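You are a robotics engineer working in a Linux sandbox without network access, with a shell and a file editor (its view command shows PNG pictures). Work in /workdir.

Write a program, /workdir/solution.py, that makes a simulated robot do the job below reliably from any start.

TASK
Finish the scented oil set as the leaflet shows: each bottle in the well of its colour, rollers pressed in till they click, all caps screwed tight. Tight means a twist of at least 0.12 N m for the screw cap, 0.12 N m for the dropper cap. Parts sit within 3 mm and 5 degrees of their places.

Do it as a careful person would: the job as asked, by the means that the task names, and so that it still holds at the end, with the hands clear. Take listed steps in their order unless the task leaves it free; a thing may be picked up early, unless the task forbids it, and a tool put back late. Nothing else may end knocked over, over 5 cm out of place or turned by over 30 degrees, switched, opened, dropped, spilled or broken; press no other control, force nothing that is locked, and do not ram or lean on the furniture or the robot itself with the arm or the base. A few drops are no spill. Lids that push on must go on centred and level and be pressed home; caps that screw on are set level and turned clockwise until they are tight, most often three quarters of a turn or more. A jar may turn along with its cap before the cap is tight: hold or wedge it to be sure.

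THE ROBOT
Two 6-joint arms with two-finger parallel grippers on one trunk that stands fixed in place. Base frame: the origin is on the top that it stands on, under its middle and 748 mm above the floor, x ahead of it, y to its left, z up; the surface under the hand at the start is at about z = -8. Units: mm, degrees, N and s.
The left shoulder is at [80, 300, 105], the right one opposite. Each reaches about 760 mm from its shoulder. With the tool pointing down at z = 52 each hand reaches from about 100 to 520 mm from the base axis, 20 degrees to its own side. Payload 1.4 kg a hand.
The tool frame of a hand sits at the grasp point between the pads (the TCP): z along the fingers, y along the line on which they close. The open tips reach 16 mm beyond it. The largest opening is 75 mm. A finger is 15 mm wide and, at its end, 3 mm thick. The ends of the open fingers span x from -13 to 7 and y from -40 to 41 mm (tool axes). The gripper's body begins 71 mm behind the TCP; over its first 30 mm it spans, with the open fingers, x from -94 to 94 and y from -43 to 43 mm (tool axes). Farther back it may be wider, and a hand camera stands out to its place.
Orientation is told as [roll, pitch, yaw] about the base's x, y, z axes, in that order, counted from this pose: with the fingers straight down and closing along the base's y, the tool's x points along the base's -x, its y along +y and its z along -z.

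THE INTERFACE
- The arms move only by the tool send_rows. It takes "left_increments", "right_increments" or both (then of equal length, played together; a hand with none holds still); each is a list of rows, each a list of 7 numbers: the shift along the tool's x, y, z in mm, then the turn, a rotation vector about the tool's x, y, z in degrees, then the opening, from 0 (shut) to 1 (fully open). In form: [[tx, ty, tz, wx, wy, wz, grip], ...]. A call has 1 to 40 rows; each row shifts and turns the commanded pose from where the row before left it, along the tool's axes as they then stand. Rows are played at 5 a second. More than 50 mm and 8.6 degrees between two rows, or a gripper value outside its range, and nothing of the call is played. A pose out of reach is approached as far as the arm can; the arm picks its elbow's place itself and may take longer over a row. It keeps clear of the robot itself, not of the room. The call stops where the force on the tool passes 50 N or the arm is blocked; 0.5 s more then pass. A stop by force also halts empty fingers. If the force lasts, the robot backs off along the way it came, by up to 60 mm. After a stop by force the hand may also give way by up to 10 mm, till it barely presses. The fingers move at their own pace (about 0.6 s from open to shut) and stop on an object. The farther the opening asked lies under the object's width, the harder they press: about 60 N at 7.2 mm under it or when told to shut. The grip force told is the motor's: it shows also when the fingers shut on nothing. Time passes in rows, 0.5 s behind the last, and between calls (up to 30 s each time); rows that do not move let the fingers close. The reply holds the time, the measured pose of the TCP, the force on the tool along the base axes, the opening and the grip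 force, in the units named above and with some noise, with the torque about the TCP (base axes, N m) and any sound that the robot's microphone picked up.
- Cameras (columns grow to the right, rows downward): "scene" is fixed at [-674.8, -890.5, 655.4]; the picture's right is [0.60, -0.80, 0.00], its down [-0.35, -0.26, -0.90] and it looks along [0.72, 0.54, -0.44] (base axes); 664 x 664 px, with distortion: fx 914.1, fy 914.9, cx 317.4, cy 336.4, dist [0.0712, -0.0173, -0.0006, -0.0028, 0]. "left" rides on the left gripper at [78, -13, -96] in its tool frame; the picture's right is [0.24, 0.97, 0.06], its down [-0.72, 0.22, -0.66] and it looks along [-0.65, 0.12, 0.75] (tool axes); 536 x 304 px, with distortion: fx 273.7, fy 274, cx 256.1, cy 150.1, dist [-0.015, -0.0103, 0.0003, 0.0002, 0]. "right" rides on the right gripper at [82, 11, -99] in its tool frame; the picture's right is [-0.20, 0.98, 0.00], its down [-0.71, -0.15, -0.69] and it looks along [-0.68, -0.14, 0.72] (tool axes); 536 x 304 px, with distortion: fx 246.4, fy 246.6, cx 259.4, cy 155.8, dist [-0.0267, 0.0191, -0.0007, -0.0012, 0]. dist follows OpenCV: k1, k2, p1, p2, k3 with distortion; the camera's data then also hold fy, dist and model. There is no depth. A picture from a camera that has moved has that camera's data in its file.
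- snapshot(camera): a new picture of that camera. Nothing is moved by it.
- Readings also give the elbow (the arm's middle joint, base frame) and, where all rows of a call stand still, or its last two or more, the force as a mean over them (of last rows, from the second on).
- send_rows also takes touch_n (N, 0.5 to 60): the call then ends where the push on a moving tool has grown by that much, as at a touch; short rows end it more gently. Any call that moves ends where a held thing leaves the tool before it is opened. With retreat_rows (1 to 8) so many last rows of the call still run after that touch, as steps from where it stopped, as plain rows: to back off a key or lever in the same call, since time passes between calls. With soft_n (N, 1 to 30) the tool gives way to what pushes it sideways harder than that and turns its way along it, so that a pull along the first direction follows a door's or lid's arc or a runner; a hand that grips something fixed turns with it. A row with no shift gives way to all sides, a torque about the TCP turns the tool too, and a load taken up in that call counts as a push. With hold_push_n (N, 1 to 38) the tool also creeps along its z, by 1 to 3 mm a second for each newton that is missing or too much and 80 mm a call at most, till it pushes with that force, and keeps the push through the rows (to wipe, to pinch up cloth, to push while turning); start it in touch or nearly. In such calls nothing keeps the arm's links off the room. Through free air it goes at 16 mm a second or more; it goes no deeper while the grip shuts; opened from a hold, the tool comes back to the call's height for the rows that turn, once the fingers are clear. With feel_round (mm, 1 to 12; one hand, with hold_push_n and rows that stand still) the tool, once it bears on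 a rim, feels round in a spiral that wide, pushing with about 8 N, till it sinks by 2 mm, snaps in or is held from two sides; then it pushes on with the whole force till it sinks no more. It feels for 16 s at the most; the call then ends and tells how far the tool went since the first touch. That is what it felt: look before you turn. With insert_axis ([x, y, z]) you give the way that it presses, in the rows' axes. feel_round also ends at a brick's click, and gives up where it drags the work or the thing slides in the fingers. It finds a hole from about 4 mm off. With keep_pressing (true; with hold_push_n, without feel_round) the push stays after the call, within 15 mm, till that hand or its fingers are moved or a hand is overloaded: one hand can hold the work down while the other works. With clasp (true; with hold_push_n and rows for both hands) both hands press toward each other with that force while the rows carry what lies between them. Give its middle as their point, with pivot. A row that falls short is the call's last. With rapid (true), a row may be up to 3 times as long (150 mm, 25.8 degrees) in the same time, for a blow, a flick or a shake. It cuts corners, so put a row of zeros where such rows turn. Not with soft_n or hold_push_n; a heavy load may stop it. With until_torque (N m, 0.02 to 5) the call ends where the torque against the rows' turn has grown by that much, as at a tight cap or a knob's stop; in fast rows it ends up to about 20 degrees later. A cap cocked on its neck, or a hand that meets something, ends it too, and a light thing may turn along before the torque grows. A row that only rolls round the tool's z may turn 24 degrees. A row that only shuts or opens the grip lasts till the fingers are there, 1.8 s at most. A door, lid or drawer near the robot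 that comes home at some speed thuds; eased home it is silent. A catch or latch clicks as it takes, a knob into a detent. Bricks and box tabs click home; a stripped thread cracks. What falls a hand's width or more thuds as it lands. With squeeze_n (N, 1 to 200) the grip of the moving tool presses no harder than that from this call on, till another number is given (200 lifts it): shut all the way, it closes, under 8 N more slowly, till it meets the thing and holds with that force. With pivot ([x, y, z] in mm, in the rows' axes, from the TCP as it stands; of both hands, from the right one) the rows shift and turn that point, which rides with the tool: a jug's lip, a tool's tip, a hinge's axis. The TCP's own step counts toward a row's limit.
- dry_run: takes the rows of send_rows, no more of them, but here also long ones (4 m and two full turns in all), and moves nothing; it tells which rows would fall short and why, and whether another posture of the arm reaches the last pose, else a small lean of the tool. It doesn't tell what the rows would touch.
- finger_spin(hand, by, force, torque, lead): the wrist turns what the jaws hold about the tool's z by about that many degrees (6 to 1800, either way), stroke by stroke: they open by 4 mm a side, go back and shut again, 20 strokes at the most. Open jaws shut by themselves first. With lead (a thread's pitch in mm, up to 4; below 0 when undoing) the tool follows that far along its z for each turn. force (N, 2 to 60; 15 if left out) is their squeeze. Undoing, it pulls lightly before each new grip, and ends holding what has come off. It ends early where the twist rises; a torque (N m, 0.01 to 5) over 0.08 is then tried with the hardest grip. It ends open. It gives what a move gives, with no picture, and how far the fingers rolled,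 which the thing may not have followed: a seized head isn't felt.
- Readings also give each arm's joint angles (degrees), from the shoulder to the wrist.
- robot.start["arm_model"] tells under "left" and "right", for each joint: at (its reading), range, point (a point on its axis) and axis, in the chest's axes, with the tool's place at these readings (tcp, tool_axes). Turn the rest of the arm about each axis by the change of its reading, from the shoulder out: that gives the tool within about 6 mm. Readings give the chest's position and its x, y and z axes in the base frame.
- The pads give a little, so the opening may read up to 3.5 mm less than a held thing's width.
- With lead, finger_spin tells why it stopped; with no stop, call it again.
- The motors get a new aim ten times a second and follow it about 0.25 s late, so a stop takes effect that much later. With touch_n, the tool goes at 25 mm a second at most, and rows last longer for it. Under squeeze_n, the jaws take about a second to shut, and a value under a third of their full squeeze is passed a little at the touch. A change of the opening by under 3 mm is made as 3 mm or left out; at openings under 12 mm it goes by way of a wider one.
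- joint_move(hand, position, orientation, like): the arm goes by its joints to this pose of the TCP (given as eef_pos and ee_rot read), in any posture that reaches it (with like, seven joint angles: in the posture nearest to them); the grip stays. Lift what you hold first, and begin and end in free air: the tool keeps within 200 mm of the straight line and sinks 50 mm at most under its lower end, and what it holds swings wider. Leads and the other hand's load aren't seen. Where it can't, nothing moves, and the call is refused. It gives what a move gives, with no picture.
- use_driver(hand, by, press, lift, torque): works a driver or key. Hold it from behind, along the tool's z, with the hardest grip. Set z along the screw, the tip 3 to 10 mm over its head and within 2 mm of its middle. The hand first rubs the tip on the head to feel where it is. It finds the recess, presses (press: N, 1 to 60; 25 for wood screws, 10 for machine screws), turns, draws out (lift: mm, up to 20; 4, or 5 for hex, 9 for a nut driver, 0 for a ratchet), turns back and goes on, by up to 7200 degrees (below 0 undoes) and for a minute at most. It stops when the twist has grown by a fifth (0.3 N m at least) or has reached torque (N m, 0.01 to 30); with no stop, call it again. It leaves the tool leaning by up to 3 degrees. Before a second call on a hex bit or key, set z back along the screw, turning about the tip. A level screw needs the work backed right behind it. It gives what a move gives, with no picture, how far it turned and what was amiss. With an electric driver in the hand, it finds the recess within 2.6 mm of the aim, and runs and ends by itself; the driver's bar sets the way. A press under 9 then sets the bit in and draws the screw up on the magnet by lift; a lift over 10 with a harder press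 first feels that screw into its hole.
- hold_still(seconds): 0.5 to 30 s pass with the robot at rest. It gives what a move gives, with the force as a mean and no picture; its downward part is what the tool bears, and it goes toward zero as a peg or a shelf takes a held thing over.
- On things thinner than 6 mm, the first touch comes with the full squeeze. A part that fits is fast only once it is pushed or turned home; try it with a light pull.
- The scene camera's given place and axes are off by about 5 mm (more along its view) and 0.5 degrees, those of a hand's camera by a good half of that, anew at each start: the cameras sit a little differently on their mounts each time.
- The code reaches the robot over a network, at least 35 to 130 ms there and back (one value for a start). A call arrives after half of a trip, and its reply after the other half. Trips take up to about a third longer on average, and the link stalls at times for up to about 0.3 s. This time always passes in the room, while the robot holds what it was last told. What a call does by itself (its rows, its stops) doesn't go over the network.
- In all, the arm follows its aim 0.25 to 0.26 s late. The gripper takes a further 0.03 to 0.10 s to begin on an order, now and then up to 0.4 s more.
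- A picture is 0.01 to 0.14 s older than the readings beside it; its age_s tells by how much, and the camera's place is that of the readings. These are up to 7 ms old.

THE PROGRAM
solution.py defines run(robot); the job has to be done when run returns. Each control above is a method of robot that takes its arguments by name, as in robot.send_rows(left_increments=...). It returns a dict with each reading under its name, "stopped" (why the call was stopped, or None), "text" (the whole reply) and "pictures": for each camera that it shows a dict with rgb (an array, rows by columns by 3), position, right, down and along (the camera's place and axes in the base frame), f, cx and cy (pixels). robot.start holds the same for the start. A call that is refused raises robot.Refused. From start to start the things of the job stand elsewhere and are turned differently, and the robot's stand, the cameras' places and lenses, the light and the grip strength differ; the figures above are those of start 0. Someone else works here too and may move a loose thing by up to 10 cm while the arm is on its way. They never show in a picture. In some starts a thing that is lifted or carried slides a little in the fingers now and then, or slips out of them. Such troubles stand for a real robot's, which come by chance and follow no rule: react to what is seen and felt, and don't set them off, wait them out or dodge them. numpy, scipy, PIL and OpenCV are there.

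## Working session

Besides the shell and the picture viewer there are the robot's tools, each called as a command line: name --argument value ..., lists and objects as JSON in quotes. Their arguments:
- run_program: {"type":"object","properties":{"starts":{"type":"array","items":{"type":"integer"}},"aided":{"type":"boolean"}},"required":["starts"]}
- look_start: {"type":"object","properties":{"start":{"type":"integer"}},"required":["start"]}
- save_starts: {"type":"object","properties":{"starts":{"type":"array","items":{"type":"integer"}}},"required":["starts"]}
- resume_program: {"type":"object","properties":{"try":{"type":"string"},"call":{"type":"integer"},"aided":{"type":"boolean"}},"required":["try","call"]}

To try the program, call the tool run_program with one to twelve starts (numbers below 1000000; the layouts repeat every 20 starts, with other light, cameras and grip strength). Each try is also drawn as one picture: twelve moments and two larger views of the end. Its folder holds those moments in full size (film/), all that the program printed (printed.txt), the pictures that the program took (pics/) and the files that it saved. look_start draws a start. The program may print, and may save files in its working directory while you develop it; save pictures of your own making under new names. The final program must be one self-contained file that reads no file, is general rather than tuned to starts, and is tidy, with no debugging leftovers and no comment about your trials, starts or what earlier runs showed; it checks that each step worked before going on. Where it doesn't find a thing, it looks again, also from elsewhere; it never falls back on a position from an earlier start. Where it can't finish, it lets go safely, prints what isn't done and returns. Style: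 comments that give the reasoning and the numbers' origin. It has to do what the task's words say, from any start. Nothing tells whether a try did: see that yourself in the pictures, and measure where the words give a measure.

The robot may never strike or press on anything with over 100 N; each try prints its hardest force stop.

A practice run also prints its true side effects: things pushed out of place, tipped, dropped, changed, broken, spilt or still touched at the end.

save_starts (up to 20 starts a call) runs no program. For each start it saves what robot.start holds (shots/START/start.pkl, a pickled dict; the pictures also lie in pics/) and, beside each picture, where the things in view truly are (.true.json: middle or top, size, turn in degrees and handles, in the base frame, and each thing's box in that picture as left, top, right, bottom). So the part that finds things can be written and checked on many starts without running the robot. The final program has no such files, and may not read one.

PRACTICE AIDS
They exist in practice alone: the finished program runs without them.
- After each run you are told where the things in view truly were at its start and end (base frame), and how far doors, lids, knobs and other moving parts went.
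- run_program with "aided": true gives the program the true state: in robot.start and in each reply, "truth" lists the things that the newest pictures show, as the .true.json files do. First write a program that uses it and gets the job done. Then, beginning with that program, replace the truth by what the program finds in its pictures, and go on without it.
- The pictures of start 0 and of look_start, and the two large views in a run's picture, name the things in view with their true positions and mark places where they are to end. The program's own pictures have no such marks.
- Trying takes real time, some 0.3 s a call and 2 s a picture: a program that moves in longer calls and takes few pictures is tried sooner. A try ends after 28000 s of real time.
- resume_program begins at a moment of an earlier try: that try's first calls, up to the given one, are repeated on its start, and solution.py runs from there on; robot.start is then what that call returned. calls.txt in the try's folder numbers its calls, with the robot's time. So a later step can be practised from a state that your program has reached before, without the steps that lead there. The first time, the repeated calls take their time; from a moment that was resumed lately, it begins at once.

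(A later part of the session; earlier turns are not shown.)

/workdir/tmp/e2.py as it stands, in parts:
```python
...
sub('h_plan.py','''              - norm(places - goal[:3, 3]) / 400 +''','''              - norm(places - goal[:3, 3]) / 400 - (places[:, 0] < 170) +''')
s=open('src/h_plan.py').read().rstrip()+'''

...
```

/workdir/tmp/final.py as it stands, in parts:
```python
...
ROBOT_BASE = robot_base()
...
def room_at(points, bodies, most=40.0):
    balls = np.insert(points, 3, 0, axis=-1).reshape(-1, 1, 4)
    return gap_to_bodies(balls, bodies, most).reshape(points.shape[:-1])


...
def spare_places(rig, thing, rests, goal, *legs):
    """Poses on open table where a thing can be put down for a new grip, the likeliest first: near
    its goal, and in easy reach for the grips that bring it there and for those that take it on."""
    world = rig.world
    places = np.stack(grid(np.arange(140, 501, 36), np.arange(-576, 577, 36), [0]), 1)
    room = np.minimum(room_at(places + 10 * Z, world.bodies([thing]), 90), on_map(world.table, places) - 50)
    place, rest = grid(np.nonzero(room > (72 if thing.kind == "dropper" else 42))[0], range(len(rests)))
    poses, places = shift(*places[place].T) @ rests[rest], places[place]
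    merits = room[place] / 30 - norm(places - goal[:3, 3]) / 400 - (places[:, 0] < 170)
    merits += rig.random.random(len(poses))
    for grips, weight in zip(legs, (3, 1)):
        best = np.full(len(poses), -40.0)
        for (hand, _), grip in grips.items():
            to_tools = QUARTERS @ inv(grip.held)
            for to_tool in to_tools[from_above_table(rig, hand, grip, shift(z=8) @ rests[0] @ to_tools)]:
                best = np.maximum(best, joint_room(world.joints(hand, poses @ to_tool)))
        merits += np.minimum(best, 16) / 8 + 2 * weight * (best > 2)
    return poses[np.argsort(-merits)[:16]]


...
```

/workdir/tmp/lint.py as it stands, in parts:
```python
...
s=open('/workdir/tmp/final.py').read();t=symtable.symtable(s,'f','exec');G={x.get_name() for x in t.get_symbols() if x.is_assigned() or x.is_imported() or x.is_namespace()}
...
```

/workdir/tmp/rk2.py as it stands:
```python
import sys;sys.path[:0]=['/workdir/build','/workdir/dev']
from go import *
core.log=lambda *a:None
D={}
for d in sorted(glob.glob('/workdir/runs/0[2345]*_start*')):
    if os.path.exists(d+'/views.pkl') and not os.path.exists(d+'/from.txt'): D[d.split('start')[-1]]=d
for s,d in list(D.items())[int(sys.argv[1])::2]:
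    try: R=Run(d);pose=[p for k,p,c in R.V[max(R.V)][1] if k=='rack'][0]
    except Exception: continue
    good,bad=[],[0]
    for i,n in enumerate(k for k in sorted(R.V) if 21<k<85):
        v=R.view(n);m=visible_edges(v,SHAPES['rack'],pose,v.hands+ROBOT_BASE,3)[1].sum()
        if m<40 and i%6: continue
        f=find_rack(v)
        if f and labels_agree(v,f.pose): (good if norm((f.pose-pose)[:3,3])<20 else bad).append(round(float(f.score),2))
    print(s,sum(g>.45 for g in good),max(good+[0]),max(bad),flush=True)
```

```bash
cd /workdir && cat src/i_skill.py
```

```text
# ----------------------------------------------------------------------------------------
# Taking things and putting them down.
# ----------------------------------------------------------------------------------------
CARRY_SQUEEZE = 25  # N
# How well the pose of a thing is known between the pads, and on a bottle.
IN_HAND, ON_BOTTLE = [1.2, 0.25, 1.2, 0.7, 1.5, 0.7], [0.6, 0.6, 2, 0, 0, 0]
# So far under its usual rest, a part has gone down beside the neck. The rests vary by 2 to 4 mm.
PAST_NECK = {"roller": -5, "cap": -6, "dropper": -8}
# Where a thing goes: a pose in its host's axes, and the height over it at which the two meet.
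Seat = collections.namedtuple("Seat", "host offset entry")


class Lost(Setback):
    """A thing isn't where it was: it has been moved, or it has slipped from the fingers."""

    def __init__(self, thing):
        super().__init__(f"the {thing.kind} isn't where it was")
        self.thing = thing


def seat_pose(world, seat):
    return world.pose(seat.host) @ seat.offset


def table_seat(world, rack, pose):
    return Seat(rack, inv(world.pose(rack)) @ pose, 0)


def still_there(world, view, thing):
    """Check on a loose thing, which may have rolled or been nudged a little."""
    world.put(thing, world.pose(thing), thing.spread)
    score = track(world, view, thing)
    if score and score > SEEN and swap_ends(world, [view], thing):
        raise Setback("the cap lies the other way round")
    if score is None or score > SEEN:
        return True
    poses = variants(thing.kind, world.sized(world.pose(thing)), np.arange(-20, 21, 5))
    found = best_pose([view], thing.kind, poses, world.bodies([thing]), 10, 1.0)
    log("  again", found.score, (found.pose - poses[4])[:3, 3])  # DEV
    if found.score > FOUND:
        world.put(thing, rigid(found.pose), thing.spread)
    return found.score > SEEN


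def approach(rig, thing, hold, loose=False):
    """Bring the open fingers down round a thing, with a look at it at every stage."""
    world, hand = rig.world, hold.hand

    def tool(height):
        return shift(z=height) @ world.pose(thing) @ hold.spin @ inv(hold.grip.held)

    top = apply(world.sized(world.pose(thing)), thing.shape.bounds.corners)[:, 2].max()
    clear = top - apply(tool(0), TIP_MIDDLE)[2] + 9
    rig.park(OTHER[hand])
    rig.go(hand, rig.nearest_posture(hand, tool(clear + 25)))
    rig.arms[hand].grip(hold.grip.opening)
    rig.arms[hand].at_work = True
    for height in (clear, 0):
        view = observe(rig, hand)
        if not loose:
            track(world, view, thing)
        elif not still_there(world, view, thing):
            raise Lost(thing)
        if not height:
            rig.settle(hand, tool(clear), (1.5, 1.5, 3, 2, 2, 2), TIP_MIDDLE)
        rig.slide(hand, tool(height + 1.5), 5)
    track(world, observe(rig, hand), thing)
    rig.settle(hand, tool(0), (0.9, 0.9, 0.8, 2, 2, 2), TIP_MIDDLE)
    if norm(rig.miss(hand, tool(0), TIP_MIDDLE)[:3]) > 3.5:  # a finger has landed on something
        raise Lost(thing)


def check_held(rig, thing, hold):
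    """The pads give a little. A grip that isn't firm may have caught any part of the thing."""
    least, most = (hold.grip.width - 5, hold.grip.width + 2) if hold.grip.firm else (3, hold.grip.opening - 1)
    if not least < rig.arms[hold.hand].width < most:
        raise Lost(thing)


def close_on(rig, thing, hold, squeeze):
    rig.arms[hold.hand].grip(0, squeeze_n=squeeze)
    check_held(rig, thing, hold)


def pick_up(rig, thing, hold):
    world, hand = rig.world, hold.hand
    approach(rig, thing, hold, loose=True)
    close_on(rig, thing, hold, CARRY_SQUEEZE)
    log("gripped", rig.arms[hand].width, hold.grip.width)  # DEV
    # The pads centre and square the thing. In their own plane it stays as it was.
    pads = shift(*TIP_MIDDLE)
    off = as_six(inv(world.tool(hand) @ pads) @ world.pose(thing) @ hold.spin @ inv(hold.grip.held) @ pads)
    held = pads @ nudge(off * [1, 0, 1, 0, 1, 0]) @ inv(pads) @ hold.grip.held
    world.put(thing, held, IN_HAND, hand)
    rig.lift(hand, RISE + 20)


def feel_down(rig, hand, tool):
    """Lower the empty hand toward a pose till it bears. Returns how high over the pose it stays."""
    target = height = -rig.miss(hand, tool, TIP_MIDDLE)[2]
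    rig.settle(hand, shift(z=height) @ tool, (1.5, 1.5, 3, 3, 3, 3), TIP_MIDDLE, 3)
    while 0.5 < height < target + 4.5 and target > -3:
        target -= 1.2
        rig.steer(hand, shift(z=target) @ tool, (0.35, 0.35, 0.6, 1.5, 1.5, 1.5), TIP_MIDDLE,
                  contact=rig.arms[hand].lead_for(3 * Z, TIP_MIDDLE))
        height = -rig.miss(hand, tool, TIP_MIDDLE)[2]
    log("  feel", height, rig.miss(hand, tool, TIP_MIDDLE)[:3] @ tool[:3, :2], rig.arms[hand].width, rig.arms[hand].force)  # DEV
    return height


def dig_out(rig, thing, well, half):
    """Take a thing out of a well, where it lies too near the walls for the fingers to go round it.
    They go in as far as they can and pinch what they reach. That draws the thing to the middle,
    so that they get deeper the next time."""
    world, deepest = rig.world, well.entry - 6

    def opening(depth):
        return 2 * (half - TIP_THICKNESS - 0.18 * depth)  # the fingers thicken by 0.18 mm a mm

    choices = []
    for hand, mouth in itertools.product(SIDE, well.offset @ shift(z=well.entry) @ QUARTERS):
        x, y, _ = apply(inv(world.pose(well.host) @ mouth), world.middle(thing))
        tips = np.clip(x, TIP_HALF + 1.5 - half, half - TIP_HALF - deepest)  # room for their slanted edges
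        grip = Grip(shift(*TIP_MIDDLE) @ DOWN @ shift(-tips, 0, -3), opening(0), opening(5), 0, False)
        q = world.joints(hand, shift(z=[5, RISE]) @ world.pose(well.host) @ mouth @ inv(grip.held))
        room = np.min(joint_room(q) + [0, 8])  # higher up, the tool may lean
        if room > 2 and rig.clearance(hand, q, grip.opening, [thing]).min() > 4:
            choices.append(Hold(min(room, 16) / 8 - abs(x - tips) - abs(y) / 4 + rig.whim(), hand, grip, mouth))
            log("  dig choice", hand, x, y, tips, choices[-1].merit)  # DEV
    if not choices:
        raise NoWay(f"no grip on the {thing.kind} in the well")
    hold = max(choices, key=lambda hold: hold.merit)
    approach(rig, well.host, hold)
    hand, arm = hold.hand, rig.arms[hold.hand]
    bottom = shift(z=-3 - deepest) @ world.pose(well.host) @ hold.spin @ inv(hold.grip.held)
    wide_pinches = 0  # the first may be over the thing's middle, where it slips off
    for count in range(9):
        depth = deepest - feel_down(rig, hand, bottom)
        arm.grip(0, squeeze_n=10)
        log("dig", depth, arm.width, rig.look(hand) and "")  # DEV
        wide_pinches += depth > 7 and arm.width > 1.8 * world.scale * ROLLER_RADIUS
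        if wide_pinches > 1 or depth > deepest - 2 and arm.width > 5:
            break
        arm.grip(opening(min(max(depth, 3 * count) + 5, deepest)))  # ever narrower, should they land on the rim
    close_on(rig, thing, hold, CARRY_SQUEEZE)
    held = inv(world.tool(hand)) @ world.pose(thing)
    world.put(thing, shift(y=-apply(held, MIDDLE[thing.kind] * Z)[1]) @ held, IN_HAND, hand)
    rig.lift(hand, RISE + 20)
    return Carry(0, hold, None, thing, None, None)


def watch(rig, hand, point, slants, sides=()):
    """Bring the other camera to where it sees a point at this hand, best along the line on which
    the jaws close: it then shows just what the hand's own camera can't tell. `sides` are the
    places from which it has looked before."""
    world, other = rig.world, OTHER[hand]
    q, eyes = rig.viewpoints(other, point, [180, 200, 230, 280, 340, 420, 520], slants)
    bodies = world.bodies([thing for thing in world.known()
                           if thing.carrier or norm((world.middle(thing) - point)[:2]) < 12])
    spots = point + circle(7, 0, 6)
    shown = np.mean([~hidden(spot, eyes, bodies + world.gripper(hand), 0) for spot in spots], 0)
    sight = np.abs(unit(eyes - point) @ world.tool(hand)[:3, 1])
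    unlike = np.min([angle_between(eyes - point, side - point) for side in sides] + [30 + 0 * shown], 0)
    merits = 8 * shown + 5 * sight + unlike / 12 - norm(eyes - point) / 40 - norm(q - rig.arms[other].q) / 200
    return rig.go_to_best(other, q, merits)


def find_in_hand(world, views, thing, most_swing, sure):
    """Search for a held thing, which may have slid and swung between the pads. Where it fits
    much better elsewhere, start afresh on it there. Returns how well it fits."""
    tool, others = world.tool(thing.carrier), world.bodies([thing])
    pads, pose = tool @ shift(z=10), world.sized(world.pose(thing))
    stayed, slid = (match(views, thing.shape, pads @ turn("y", np.arange(-swing, swing + 1, 3)) @ inv(pads) @ pose,
                          others, reach, 0.75, tool[:3, [0, 2]].T) for swing, reach in ((3, 1.5), (most_swing, 12)))
    log("  inhand", stayed.score, slid.score, as_six(inv(pads) @ rigid(slid.pose) @ inv(rigid(pose)) @ pads)[[0, 2, 4]])  # DEV
    # A roller's steps look alike: where it has slid by one of them, the old place fits almost as well.
    by_a_step = thing.kind == "roller" and norm((slid.pose - pose)[:3, 3]) > 5
    if slid.score > max(1.2 * stayed.score, sure) or by_a_step and slid.score > max(1.04 * stayed.score, FOUND):
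        world.put(thing, inv(tool) @ rigid(slid.pose), IN_HAND, thing.carrier)
    return slid.score


def inspect(rig, thing):
    """Show a held part to the other camera, over bare table, to see how it sits between the pads.
    Returns whether that is clear enough to put it in."""
    world, hand, views, places = rig.world, thing.carrier, [], []
    x, y, lean, roll = grid(np.arange(180, 381, 40), SIDE[hand] * np.arange(-140, 101, 40), [45, 55], [90, -90])
    tools = shift(x, y, 125)
    tools = tools @ turn("z", heading(tools[:, :3, 3] - shoulder(hand))) @ turn("y", -lean) @ turn("z", roll) @ DOWN
    behind = tools[:, :3, 3] - np.array([80, 125])[:, None, None] * tools[:, :3, 1] / tools[:, 2:3, 1]
    q = world.joints(hand, tools)
    merits = (room_at(behind, world.bodies([thing]), 70).min(0) / 25 + lean / 15 - np.hypot(x - 240, y) / 80
              - norm(q - rig.arms[hand].q) / 150)
    rig.park(OTHER[hand])
    if not rig.go_to_best(hand, q, np.where(joint_room(q) > 3, merits, -np.inf)):
        return True
    point = apply(world.tool(hand), (TIP_Z + 10) * Z)
    while len(views) < 3 and watch(rig, hand, point, [10, 25, 40, 55], [view.eye for view in views]):
        views.append(rig.look(OTHER[hand]))
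        world.fit_fingers(views[-1], hand)
        places.append(inv(world.tool(hand)) @ views[-1].pose)
    for view, place in zip(views, places):  # as each stood to the fingers
        view.pose, view.hands = world.tool(hand) @ place, world.gripper(hand)
    world.put(thing, expected := world.own_pose(thing), IN_HAND, hand)
    score = find_in_hand(world, views + [own := rig.look(hand)], thing, 42, SEEN)
    swung = angle_between(expected[:3, 2], world.own_pose(thing)[:3, 2])
    swap_ends(world, views + [own], thing)
    singly = [track(world, view, thing) or 0 for view in [own] + views[::-1]
              if view is own or world.fit_fingers(view, hand)]
    rig.catch_up()
    rig.park(OTHER[hand])
    return score > FOUND or swung < 20 and max(singly) > PLAIN


def line_up(rig, thing, hold, seat, cameras):
    """Hold a thing just over its seat, as the cameras see the two."""
    world, hand = rig.world, hold.hand
    for round_ in range(3):
        views, scores = [observe(rig, camera) for camera in cameras], []
        for view in views:
            world.enter(view)
            if seat.host.kind != "rack":
                scores.append(track(world, view, seat.host))
            if view.hand != hand:
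                world.fit_fingers(view, hand)
        if max((score for score in scores if score is not None), default=1) < SEEN / 2:
            raise Lost(seat.host)
        # From afar, a roller is too faint to tell from what is behind it.
        views = [view for view in views if thing.kind != "roller" or norm(view.eye - world.middle(thing)) < 300]
        if not round_:
            find_in_hand(world, views, thing, 15 if thing.kind == "roller" else 24, FOUND)
        for view in views:
            world.enter(view)
            track(world, view, thing)
        tool = shift(z=seat.entry + 4) @ seat_pose(world, seat) @ hold.spin @ inv(world.own_pose(thing))
        if rig.clearance(hand, rig.nearest_posture(hand, tool)[None], without=[thing], table=-4) < 0:
            raise Setback(f"the {thing.kind} has slid in the fingers")
        if rig.settle(hand, tool, (1.5, 1.5, 2, 1.5, 1.5, 1.2), foot_of(world, thing)):
            break
        cameras = cameras[:1]


def foot_of(world, thing):
    """A held thing's lower end, in the tool's axes."""
    return apply(world.own_pose(thing), world.scale * thing.shape.bounds.corners[:, 2].min() * Z)


def height_over(world, thing, seat):
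    return world.pose(thing)[2, 3] - seat_pose(world, seat)[2, 3]


def lower(rig, thing, hold, seat):
    """Lower a held thing till it bears. Just over the opening it goes on only when it is centred.
    Returns its height over the seat. A roller with an easy fit may snap home already now."""
    world, hand, foot = rig.world, hold.hand, foot_of(rig.world, thing)
    seated = seat_pose(world, seat) @ hold.spin @ inv(world.own_pose(thing))
    target, leeway = height_over(world, thing, seat), 0.4 if seat.entry else np.inf
    if target < seat.entry - 1:
        seated = shift(*-rig.miss(hand, seated, foot)[:2]) @ seated
    while target > -12 and (height := height_over(world, thing, seat)) < target + 4 and not rig.heard("snap"):
        off_centre = norm(rig.miss(hand, seated, foot)[:2])
        if height < seat.entry - 2.5:
            target -= 3
        elif height < seat.entry - 0.5 or off_centre < leeway + max(height - seat.entry - 2, 0):
            target -= 1.2
        else:
            leeway += 0.06
        rig.steer(hand, shift(z=target) @ seated, (0.35, 0.35, 0.6, 0.8, 0.8, 0.8), foot,
                  contact=rig.arms[hand].lead_for(3 * Z, foot) * (height < seat.entry + 2))
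        log("  lower", target, height_over(world, thing, seat), rig.miss(hand, seated, foot)[[0, 1, 3, 4, 5]], rig.arms[hand].sounds)  # DEV
    return 0 if rig.heard("snap") else height_over(world, thing, seat)


def tap_round(rig, thing, hold, seat):
    """A thing bears on the rim: tap it down at places ever farther out, each time with a little
    sideways rub, till it sinks. The fits leave less play than the cameras can resolve."""
    world, arm, foot = rig.world, rig.arms[hold.hand], foot_of(rig.world, thing)
    seated = seat_pose(world, seat) @ hold.spin @ inv(world.own_pose(thing))
    rim = min(height_over(world, thing, seat), seat.entry + 2)
    for count in range(22):
        around = turn("z", 137.5 * count)  # the golden angle spreads them evenly
        here, there = -rig.miss(arm.hand, seated, foot)[:3] * [1, 1, 0], apply(around, 0.45 * count ** 0.5 * X)
        rub = apply(around, 0.7 * Y)
        way = np.array([here + 2 * Z, there - rub + 2 * Z, there - rub + Z, there - rub,
                        there - Z, there + rub - 2 * Z, there - 4 * Z])
        arm.follow(list(rig.nearest_posture(arm.hand, shift(*(way + rim * Z).T) @ seated)), contact=None, **SOFT)
        log("  tap", there[:2], height_over(world, thing, seat), -rig.miss(arm.hand, seated, foot)[:2])  # DEV
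        if height_over(world, thing, seat) < rim - 1.7 or rig.heard("snap"):
            return True
    return False


def rock(rig, thing, hold, seat):
    """A thing that has entered may jam. Rock it round its foot, with a light push."""
    world, arm, foot = rig.world, rig.arms[hold.hand], foot_of(rig.world, thing)
    seated = seat_pose(world, seat) @ hold.spin @ inv(world.own_pose(thing))
    around = turn("z", 90 * np.arange(9))
    tilts = around @ turn("x", [1, 1.5, 2, 2.5, 3, 3.5, 3.5, 3.5, 0]) @ inv(around)
    tools = shift(*apply(world.tool(arm.hand), foot)) @ tilts @ shift(*-apply(seated, foot)) @ seated
    arm.follow(list(rig.nearest_posture(arm.hand, tools)), push=arm.lead_for(-4 * Z, foot), contact=None, **SOFT)
    log("  rock", height_over(world, thing, seat))  # DEV


def insert(rig, thing, hold, seat):
    """Bring a lined-up thing down into its seat. Returns whether it is in far enough to stay."""
    height = lower(rig, thing, hold, seat)
    rim = max(height, seat.entry)
    if height > seat.entry - max(2.5, seat.entry / 4):
        if not tap_round(rig, thing, hold, seat):
            return False
        height = lower(rig, thing, hold, seat)
    for _ in range(3):
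        if height > 2:
            rock(rig, thing, hold, seat)
            height = lower(rig, thing, hold, seat)
    return PAST_NECK.get(thing.kind, -np.inf) < height < min(5.5, rim - 2.2)


def has_caught(rig, hand, bottle, cameras):
    """A part that doesn't seem to be in may have caught on its bottle all the same. Raise it by
    two thirds of the well's depth and look: if the bottle has come along, set both down again."""
    world, pose = rig.world, rig.world.sized(rig.world.pose(bottle))
    relax(rig, hand)
    down = world.tool(hand)
    rig.lift(hand, 12)
    rig.settle(hand, shift(z=13) @ down, (2, 2, 1.5, 3, 3, 3), TIP_MIDDLE, 4)
    views = [observe(rig, camera) for camera in cameras]
    stayed, rose = (match(views, bottle.shape, shift(z=np.arange(*heights)) @ pose, world.bodies([bottle]), 2, 0.5)
                    for heights in ((-2, 3), (9, 16)))
    log("caught", stayed.score, rose.score, (rose.pose - pose)[:3, 3], world.tool(hand)[2, 3] - down[2, 3])  # DEV
    if caught := rose.score > max(stayed.score, SEEN):
        rig.slide(hand, down, 3)
    return caught


def put_down(rig, thing, hold, seat):
    """Line a held thing up over its seat and lower it till it bears."""
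    world, hand = rig.world, hold.hand
    above = shift(z=seat.entry) @ seat_pose(world, seat) @ hold.spin @ inv(world.own_pose(thing))
    rig.park(OTHER[hand])
    rig.go(hand, rig.nearest_posture(hand, shift(z=28) @ above))
    rig.slide(hand, shift(z=13) @ above, 5)
    point = apply(world.tool(hand), foot_of(world, thing)) - 5 * Z
    cameras = [OTHER[hand], hand] if seat.entry and watch(rig, hand, point, [40, 52, 64, 74]) else [hand]
    check_held(rig, thing, hold)
    line_up(rig, thing, hold, seat, cameras)
    if not seat.entry:
        lower(rig, thing, hold, seat)
    elif not insert(rig, thing, hold, seat):
        if thing.kind in COLOURS or not has_caught(rig, hand, seat.host, cameras):
            raise Setback(f"the {thing.kind} doesn't go in")
    log("down", thing.kind, height_over(world, thing, seat))  # DEV


def relax(rig, hand):
    """Stop pressing, or the hand would spring away as it opens."""
    arm = rig.arms[hand]
    arm.send([arm.q + arm.droop], **SOFT)


def let_go(rig, hand):
    """Open as wide as there is room for, since a thing can cling to a pad, and go up."""
    world, arm, thing = rig.world, rig.arms[hand], rig.load(hand)
    relax(rig, hand)
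    if thing:
        world.put(thing, world.pose(thing), ON_TABLE)
    widths = np.minimum(arm.width + np.arange(9, 46, 6), 75)
    gaps = np.array([rig.clearance(hand, arm.q[None], width)[0] for width in widths])
    arm.grip(widths[np.minimum.accumulate(gaps) >= min(gaps[0] - 0.5, 3)][-1])
    rig.lift(hand, RISE)
    arm.at_work = False
```

```bash
cd /workdir && grep -n "ROBOT_BASE" src/*.py | head; grep -n -A8 "^ROBOT_BASE" src/c_shapes.py src/d_world.py | head -30; sleep 420; cat tmp/rk0.txt tmp/rk1.txt | awk '{printf "%s | ", $0} END {print ""}'; pgrep -f rk2.py
```

```text
src/c_shapes.py:248:ROBOT_BASE = robot_base()
src/d_world.py:171:        self.fixtures = list(ROBOT_BASE)  # what is only in the way: shapes and their poses
src/e_find.py:80:    return match([view], SHAPES["rack"], poses, ROBOT_BASE, 8, 1.0, every=3)
src/e_find.py:208:    plates = [apply(pose, np.stack(grid([-28, 0, 28], [-94, -66, 66, 94], [15]), 1)) for _, pose in ROBOT_BASE[1:]]
src/f_rig.py:128:                     0.7 * gap_to_bodies(far, ROBOT_BASE[:1], 60)]
src/c_shapes.py:248:ROBOT_BASE = robot_base()
src/c_shapes.py-249-
src/c_shapes.py-250-
0 5 0.72 0 | 3 5 0.6 0 | 1 8 0.72 0 | 7 6 0.64 0 | 22 4 0.67 0 | 28 7 0.72 0 | 31 4 0.7 0 | 21 5 0.71 0 | 27 4 0.64 0 | 34 7 0.67 0 | 32 3 0.76 0 | 37 4 0.66 0 | 39 9 0.69 0 | 41 6 0.71 0 | 46 3 0.7 0.18 | 49 5 0.7 0 | 58 4 0.63 0.23 | 63 5 0.68 0 | 67 4 0.68 0 | 72 2 0.66 0 | 78 4 0.68 0.21 | 65 7 0.67 0 | 71 6 0.68 0 | 74 5 0.72 0 | 222 4 0.68 0 | 225 5 0.72 0 | 228 9 0.67 0 | 231 3 0.68 0 | 233 4 0.74 0 | 238 3 0.66 0.18 | 242 4 0.7 0 | 246 4 0.74 0.16 | 252 3 0.74 0 | 258 3 0.68 0.2 | 266 6 0.71 0.17 | 286 3 0.71 0.17 | 518 2 0.69 0 | 515 6 0.68 0.25 | 521 6 0.65 0 | 526 4 0.68 0.2 | 16 7 0.7 0 | 5 6 0.71 0 | 4 5 0.63 0 | 8 6 0.71 0 | 24 8 0.69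 0 | 30 4 0.64 0 | 33 6 0.67 0 | 25 7 0.68 0.26 | 29 6 0.7 0.37 | 26 5 0.7 0.16 | 35 8 0.69 0 | 38 3 0.65 0.19 | 40 6 0.71 0 | 43 8 0.74 0 | 47 4 0.61 0 | 52 3 0.82 0 | 61 8 0.64 0 | 64 5 0.69 0 | 70 3 0.64 0.18 | 75 6 0.72 0 | 62 5 0.68 0.17 | 68 6 0.7 0 | 73 4 0.69 0.4 | 221 7 0.7 0 | 224 5 0.71 0 | 226 3 0.72 0.21 | 229 6 0.72 0 | 232 2 0.73 0 | 237 3 0.72 0 | 241 8 0.68 0 | 245 7 0.7 0 | 251 6 0.7 0 | 254 4 0.78 0.51 | 259 9 0.74 0 | 272 3 0.72 0 | 500 6 0.7 0 | 519 5 0.76 0 | 516 4 0.63 0 | 524 5 0.67 0.33 | 529 5 0.74 0 | 
```

```bash
cd /workdir && sed -n 1,135p src/g_survey.py; sed -n 56,100p src/e_find.py; sed -n 232,250p src/c_shapes.py
```

```text
# ----------------------------------------------------------------------------------------
# The first look round.
# ----------------------------------------------------------------------------------------
HEADROOM = 75  # mm: while a tall thing's place is unknown, the hands keep above its height
LOW_HEADROOMS = {"roller": 10, "cap": 20, "dropper": 20}  # with ROOM, about 10 mm over these as they lie
ON_TABLE = [2, 2, 0.2, 0, 0, 5]  # how well the pose of a thing is known when it has been found


def sweep(rig, hand, offset=0.0):
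    """Pictures straight down from 390 mm, higher than anything on the table. The wrist is
    cocked first to one side and then to the other, which covers all that the arm reaches."""
    postures = [(swing + offset, -20, 108, 76, 45, 100) for swing in range(-85, 46, 26)]
    postures += [(swing + offset, -20, 108, 76, 135, -100) for swing in range(45, -116, -20)]
    views = []
    rig.park(OTHER[hand])
    for q in postures:
        rig.go(hand, mirrored(hand, q))
        views.append(rig.look(hand))
    return views


def fit_rack(world, rack, view, least=0.5, limit=np.inf, wide=False):
    """Calibrate by a picture if it shows the rack, and return whether it does. Till an arm has seen
    the rack, its view may be some centimetres off and askew: a wide search closes in step by step."""
    world.enter(view)
    pose, others = world.sized(world.pose(rack)), world.bodies([rack])
    found = match([view], rack.shape, pose[None], others, 9, 1.5, every=3)
    if wide and found.score < 0.58 and found.count > 15 and world.doubt(view, rack) > 2.5:
        changes = inv(pose) @ world.possible_poses(view, rack) - np.eye(4)
        for share, reach in ((1.2, 12), (0.4, 7.5), (0.15, 4.5)):
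            found = match([view], rack.shape, pose + share * pose @ changes, others, reach, 1.5, every=3)
            pose = found.pose
    if found.score <= least or found.count <= 40 or wide and not labels_agree(view, found.pose):
        return False
    return world.fit(view, rack, found.pose, limit)


def circle_rack(rig, hand, rack, earlier):
    """Pictures of the rack from eight postures as unlike each other as can be, which tells the
    joints' errors apart. The hand stays above the bottles and short of the leaflet."""
    pose = rig.world.pose(rack)
    rig.park(OTHER[hand])
    q = rig.viewpoints(hand, apply(pose, RACK_TOP * Z), [260, 300], [0, 20, 40])[0]
    far = rig.arm_balls(hand, q, 0)[2]
    q = q[(apply(inv(pose), far[..., :3])[..., 0] + far[..., 3]).max(1) < 150]
    views, fitted = [view for view in earlier if view.hand == hand], 0
    for _ in range(14 if len(q) else 0):
        unlike = norm((q[:, None] - [view.postures[hand].q for view in views]) * [2, 2, 2, 1, 1, 0.7])
        if fitted < 8 and rig.go_to_best(hand, q, unlike.min(1), HEADROOM + 12):
            views.append(rig.look(hand))
            fitted += fit_rack(rig.world, rack, views[-1], wide=True)
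    return [view for view in views if view not in earlier]


def calibrate(rig):
    """Find the rack and learn the arms' errors from it. Returns it and the pictures."""
    world, fingers, views, sightings = rig.world, [], [], []
    for hand, arm in rig.arms.items():
        arm.jump(mirrored(hand, [0, -5, 100, 80, 90, 0]))
    for hand, arm in rig.arms.items():
        for opening in (75, 50, 25, 12):
            arm.grip(opening)
            fingers.append(rig.look(hand))
            world.fit_fingers(fingers[-1])
        arm.grip(0)
    for offset, least in ((0, 0.45), (11, PLAIN)):
        views += sweep(rig, "left", offset) + sweep(rig, "right", offset)
        sightings = [(found, view) for view in views
                     if (found := find_rack(view)) and found.score > least and labels_agree(view, found.pose)]
        if sightings:
            break
    else:
        raise Setback("the rack wasn't found")
    found, view = max(sightings, key=lambda sighting: sighting[0].score)
    rack, vague = world.add("rack"), [30, 30, 0, 0, 0, 5]
    world.put(rack, rigid(found.pose), vague)
    world.enter(view)
    world.fit(view, rack, found.pose)
    for view in sorted(views, key=lambda view: norm(view.eye - found.pose[:3, 3])):
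        fit_rack(world, rack, view, wide=True)
    rig.catch_up()
    views = circle_rack(rig, "right", rack, views) + circle_rack(rig, "left", rack, views) + views
    with world.reconsidering():
        world.put(rack, world.pose(rack), vague)
        for view in fingers:
            world.fit_fingers(view)
        for view in views:
            fit_rack(world, rack, view)
    world.pin(rack)
    for view in views:
        world.enter(view)
    rig.catch_up()
    return rack, views


def find_holder(world, views):
    """The parts' holder is only in the way. It is long and its holes repeat, so the search starts
    again from where it has led."""
    holder, found = world.add("holder"), []
    for guess in guesses(world, "holder", views, 4):
        for _ in range(2):
            shown_in = best_views(views, guess.pose[:3, 3] + 22 * Z, world.bodies(), 7)
            poses = variants("holder", guess.pose, np.arange(-6, 7, 2))
            guess = best_pose(shown_in, "holder", poses, world.bodies(), 70, 2)
        found.append(guess)
    log("holder", *[guess.score for guess in found])  # DEV
    if found and (best := max(found, key=lambda guess: guess.score)).score > FOUND:
        world.put(holder, rigid(best.pose), [2, 2, 0, 0, 0, 1.5])


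def read_labels(world, rack, views):
    """The middle of each colour's well, in the rack's axes. The wide well is marigold's."""
    pose, places = world.sized(world.pose(rack)), [y for y, _ in WELLS]
    fits = np.zeros((3, 3))
    for row, y in zip(fits, places):
        for view in best_views(views, apply(pose, [LABEL_X, y, RACK_TOP]), [], 6):
            row += label_fits(view, pose, y) / 6
    order = max(itertools.permutations(range(3)), key=lambda order: fits[range(3), order].sum())
    log("labels", fits.ravel())  # DEV
    if fits[range(3), order].min() < 0.05:  # a label scores 0.2 or more, and wood next to nothing
        raise Setback("the wells' labels can't be read")
    return {COLOURS[k]: np.array([WELL_X, y, WELL_FLOOR]) for k, y in zip((*order, 3), places)}


def track(world, view, thing):
    """Look for a thing near where it is expected, and correct the estimate by it.
    Returns how well it fits (0 to 1), or None if too little of it is in sight."""
    pose = world.sized(world.pose(thing))
    if thing.carrier:
        pads = world.tool(thing.carrier) @ shift(z=10)
        poses = pads @ turn("y", [0, -3, 3, -6, 6]) @ inv(pads) @ pose
    else:
        poses = variants(thing.kind, pose, [0, -3, 3])
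    reach = min(2 + 2.5 * world.doubt(view, thing), 9)
    found = match([view], thing.shape, poses, world.bodies([thing]), reach, 0.5, view.pose[:3, :2].T)
    log("  agree", np.array([before, first, last, after]))  # DEV
    return first > after and last > before


def find_rack(view):
    """The rack shows as four dark wells in a row, with coloured labels toward the robot.
    Its wood doesn't tell: that comes in all shades from pink to yellow."""
    level, inside = from_above(view, view.image.mean(2), RACK_TOP)
    around = cv2.morphologyEx(level, cv2.MORPH_CLOSE, np.ones((17, 17)))
    wells = cv2.blur(ramp(level / (around + 1e-3), 0.85, 0.6) * inside, (7, 7))
    coloured = from_above(view, np.max([view.colour(name) for name in COLOURS[:3]], 0), RACK_TOP)[0]
    labels = np.sqrt(0.1 + cv2.blur(coloured * inside, (7, 7)) / 255)  # the fingers may hide one
    marks = [(wells, WELL_X, y) for y, _ in WELLS] + [(labels, LABEL_X, y) for y, _ in WELLS[:3]]
    guesses = []
    for yaw, size in zip(*grid(np.arange(-60, 61, 3), np.arange(0.88, 1.15, 0.045))):
        pose = turn("z", yaw) @ np.diag([size] * 3 + [1])
        score = np.prod([np.roll(fit, -np.round(pose[:2, :2] @ spot / CELL).astype(int), (0, 1))
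                         for fit, *spot in marks], 0)
        cell = np.unravel_index(score.argmax(), score.shape)
        guesses.append((score[cell], shift(*MAP[cell]) @ pose))
    score, pose = max(guesses, key=lambda guess: guess[0])
    if score < 0.01:
        return None
    poses = variants("rack", pose, np.arange(-3, 3.1), np.arange(0.955, 1.05, 0.015))
    return match([view], SHAPES["rack"], poses, ROBOT_BASE, 8, 1.0, every=3)


def surface_points(views):
    """Points in space, from features that two pictures share."""
    sift, features, points = cv2.SIFT_create(500, contrastThreshold=0.02), [], []
    for view in views:
        keys, looks = sift.detectAndCompute(cv2.cvtColor(view.rgb, cv2.COLOR_RGB2GRAY), None)
        if len(keys) > 1:
            rays = view.rays(np.array([key.pt for key in keys]))
            free = ~hidden(view.eye, view.eye + 900 * rays, view.hands, 6)
            features.append((view.eye, rays[free], unit(looks[free])))
    for (a, rays_a, looks_a), (b, rays_b, looks_b) in itertools.combinations(features, 2):
        i, j = np.nonzero(looks_a @ looks_b.T > 0.93)
        normal = np.cross(rays_a[i], rays_b[j]) + 1e-9
        depth = np.sum(np.cross(b - a, rays_b[j]) * normal, 1) / norm(normal) ** 2
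        meet = (np.abs(unit(normal) @ (b - a)) < 2.5) & (norm(normal) > 0.15) & (depth > 150) & (depth < 800)
        points.append(a + (depth[:, None] * rays_a[i])[meet])
    points = np.vstack(points)
    points = points[(points[:, 0] > 150) & (points[:, 2] > 35) & (points[:, 2] < 330)]
    return points[KDTree(points).query_ball_point(points, 12, return_length=True) > 3]

def robot_base():
    """The stand between the arms, whose pole leans backward, and the arms' feet on their plates."""
    pole = Solid(np.vstack([rectangle(24, 22, 90), rectangle(24, 22, 600, x=-220)]))
    stand = Shape(turned((56, 0), (56, 60)), turned((42, 60), (42, 90)), pole)
    foot = Shape(box((-44, 44), (-114, 114), (0, 15)), box((-37, 45), (-42, 42), (20, 110)))
    return [(stand, np.eye(4))] + [(foot, shift(*shoulder(hand)[:2])) for hand in SIDE]


SHAPES = {"rack": rack_shape(), "holder": holder_shape(), "roller": roller_shape(),
          "cap": cap_shape(), "dropper": dropper_shape(),
          "finger+": finger_shape(1), "finger-": finger_shape(-1),
          "palm": Shape(box((-92, 16), (-66, 66), (-84, -58)), box((-76, -12), (-32, 32), (-200, -84))),
          **{colour: bottle_shape(colour) for colour in COLOURS}}
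# How high on its axis the bulk of each thing is.
MIDDLE = {"rack": 0, "holder": 0, "roller": 4.5, "cap": 15, "dropper": 10, **dict.fromkeys(COLOURS, 30)}
ROBOT_BASE = robot_base()
```

```bash
cd /workdir && python3 - <<'E'
p='src/h_plan.py';s=open(p).read()
old="""    merits += rig.random.random(len(poses))
"""
new="""    # A thing may roll some centimetres, and the robot lets no finger near its own feet.
    merits += rig.random.random(len(poses)) - 2 * (room_at(places, ROBOT_BASE, 100) < 100)
"""
assert old in s
open(p,'w').write(s.replace(old,new))
E
./build.sh && dev/final && cp solution.py tmp/final.py && python3 tmp/lint.py; grep -n "DEV\|log(\|checkpoint" solution.py | grep -v "np.log" | head; awk 'length>118' solution.py | wc -l; wc -l solution.py; cp solution.py tmp/solution_059.py; cp -r src tmp/src_059; sed -n 1,40p solution.py
```

```text
2939 lines, longest 117
unused in table_maps {'total'}
unused in match_shading {'score'}
unused in read_labels {'row'}
[]
0
2938 solution.py
"""Finish the scented oil set: bottles into their wells, rollers in, caps and dropper on.

The parts fit with less than a millimetre of play, while the hands are some millimetres and
degrees off their readings. So the hand cameras guide all that is done:

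1. Both arms look round and learn their own errors from pictures of the rack.
2. Each loose part is found by its colour and outline, and confirmed from close by.
3. A grip is chosen that serves both where a part lies and where it goes. If there is none,
   the part is put down on open table and gripped anew.
4. The other hand's camera checks how the part sits in the fingers, and lines it up.
5. Rollers are pressed till they are heard to snap, caps are turned till the torque is twice
   what is asked, and each part's height is measured before the next one is taken.

Whatever fails raises a Setback: the hands draw back, and what has gone astray is sought again.

Choices are ranked by merits. Their weights only say what is worth how much: with "/ 40" on a
distance and "/ 15" on an angle, 40 mm weigh as much as 15 degrees.
"""
import collections
import contextlib
import functools
import itertools

import cv2
import numpy as np
from scipy import ndimage
from scipy.sparse.csgraph import dijkstra
from scipy.spatial import ConvexHull, KDTree
from scipy.spatial.transform import Rotation

# ----------------------------------------------------------------------------------------
# Geometry. Units are mm, degrees and N. Poses are 4 x 4 matrices, single or stacked.
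# ----------------------------------------------------------------------------------------
X, Y, Z = np.eye(3)
RAD = np.pi / 180
inv = np.linalg.inv


def norm(v):
    return np.sqrt(np.einsum("...i,...i", v, v))
```

run_program --starts '[532,533]'

```text
start 532: the program ran to its end; ended at 201 s after 123 calls; force stops 0; side effects: none; picture: runs/060_start532/film.png
truly, at the start (base frame, mm): lavender oil bottle middle [429.0, 569.0, 31.0], turned -168.0 degrees; rose oil bottle middle [366.0, 604.0, 31.0], turned -21.0 degrees; mint oil bottle middle [428.0, 250.0, 31.0], turned 161.0 degrees; marigold oil bottle middle [331.0, 443.0, 33.0], turned 168.0 degrees; roller insert middle [80.0, -21.0, 3.0], turned 115.0 degrees; screw cap middle [302.0, 16.0, 7.0], turned -9.0 degrees; screw cap middle [271.0, -174.0, 7.0], turned 36.0 degrees; screw cap middle [383.0, 197.0, 7.0], turned 138.0 degrees; dropper cap middle [286.0, 85.0, 8.0], turned 128.0 degrees; lavender jar middle [638.0, -215.0, 64.0], turned -123.0 degrees; mint jar middle [619.0, -106.0, 65.0], turned -81.0 degrees
truly, at the end (base frame, mm): rose oil bottle middle [366.0, 604.0, 31.0], turned -21.0 degrees; mint oil bottle middle [428.0, 250.0, 31.0], turned 161.0 degrees; marigold oil bottle middle [331.0, 443.0, 33.0], turned 168.0 degrees; roller insert middle [80.0, -21.0, 3.0], turned 115.0 degrees; screw cap middle [302.0, 16.0, 7.0], turned -9.0 degrees; screw cap middle [271.0, -174.0, 7.0], turned 36.0 degrees; roller insert middle [289.0, 197.0, 9.0], turned 53.0 degrees; screw cap middle [383.0, 197.0, 7.0], turned 138.0 degrees; dropper cap middle [286.0, 85.0, 8.0], turned 128.0 degrees; copper helmet middle [282.0, -788.0, 25.0], turned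 -87.0 degrees; leaflet middle [609.0, 373.0, 131.0], turned -86.0 degrees; copper column middle [397.0, -772.0, 28.0], turned -87.0 degrees
Setback: the wells' labels can't be read
Not done: bottle (lavender), bottle (rose), bottle (mint), bottle (marigold), roller (lavender), roller (rose), roller (mint), cap (lavender), cap (rose), cap (mint), dropper (marigold)

start 533: the program ran to its end; ended at 2308 s after 1418 calls; force stops 0; side effects: none; picture: runs/060_start533/film.png
truly, at the start (base frame, mm): lavender oil bottle middle [317.0, 72.0, 33.0], turned -40.0 degrees; rose oil bottle middle [246.0, 342.0, 33.0], turned -104.0 degrees; marigold oil bottle middle [358.0, 463.0, 36.0], turned 43.0 degrees; roller insert middle [116.0, 80.0, 5.0], turned 119.0 degrees; screw cap middle [392.0, -173.0, 9.0], turned 33.0 degrees; roller insert middle [299.0, 3.0, 5.0], turned 72.0 degrees; screw cap middle [391.0, 45.0, 9.0], turned 124.0 degrees; roller insert middle [217.0, -183.0, 5.0], turned -104.0 degrees; screw cap middle [279.0, -140.0, 9.0], turned 93.0 degrees; dropper cap middle [105.0, -101.0, 10.0], turned -125.0 degrees; leaflet middle [524.0, 150.0, 138.0], turned -72.0 degrees; lavender jar middle [703.0, -386.0, 64.0], turned -13.0 degrees; mint jar middle [724.0, -228.0, 73.0], turned -109.0 degrees; camomile jar middle [465.0, 707.0, 73.0], turned -22.0 degrees
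truly, at the end (base frame, mm): mint oil bottle middle [236.0, 62.0, 40.0], turned 12.0 degrees; marigold oil bottle middle [252.0, 0.0, 42.0], turned -77.0 degrees; screw cap middle [219.0, 124.0, 80.0], turned 102.0 degrees; screw cap middle [236.0, 62.0, 80.0], turned 32.0 degrees; screw cap middle [202.0, 187.0, 80.0], turned 97.0 degrees; dropper cap middle [252.0, 0.0, 66.0], turned 154.0 degrees; camomile jar middle [465.0, 707.0, 73.0], turned -22.0 degrees; leaflet middle [524.0, 150.0, 138.0], turned -72.0 degrees
Setback: the cap isn't where it was
The set is finished.
```

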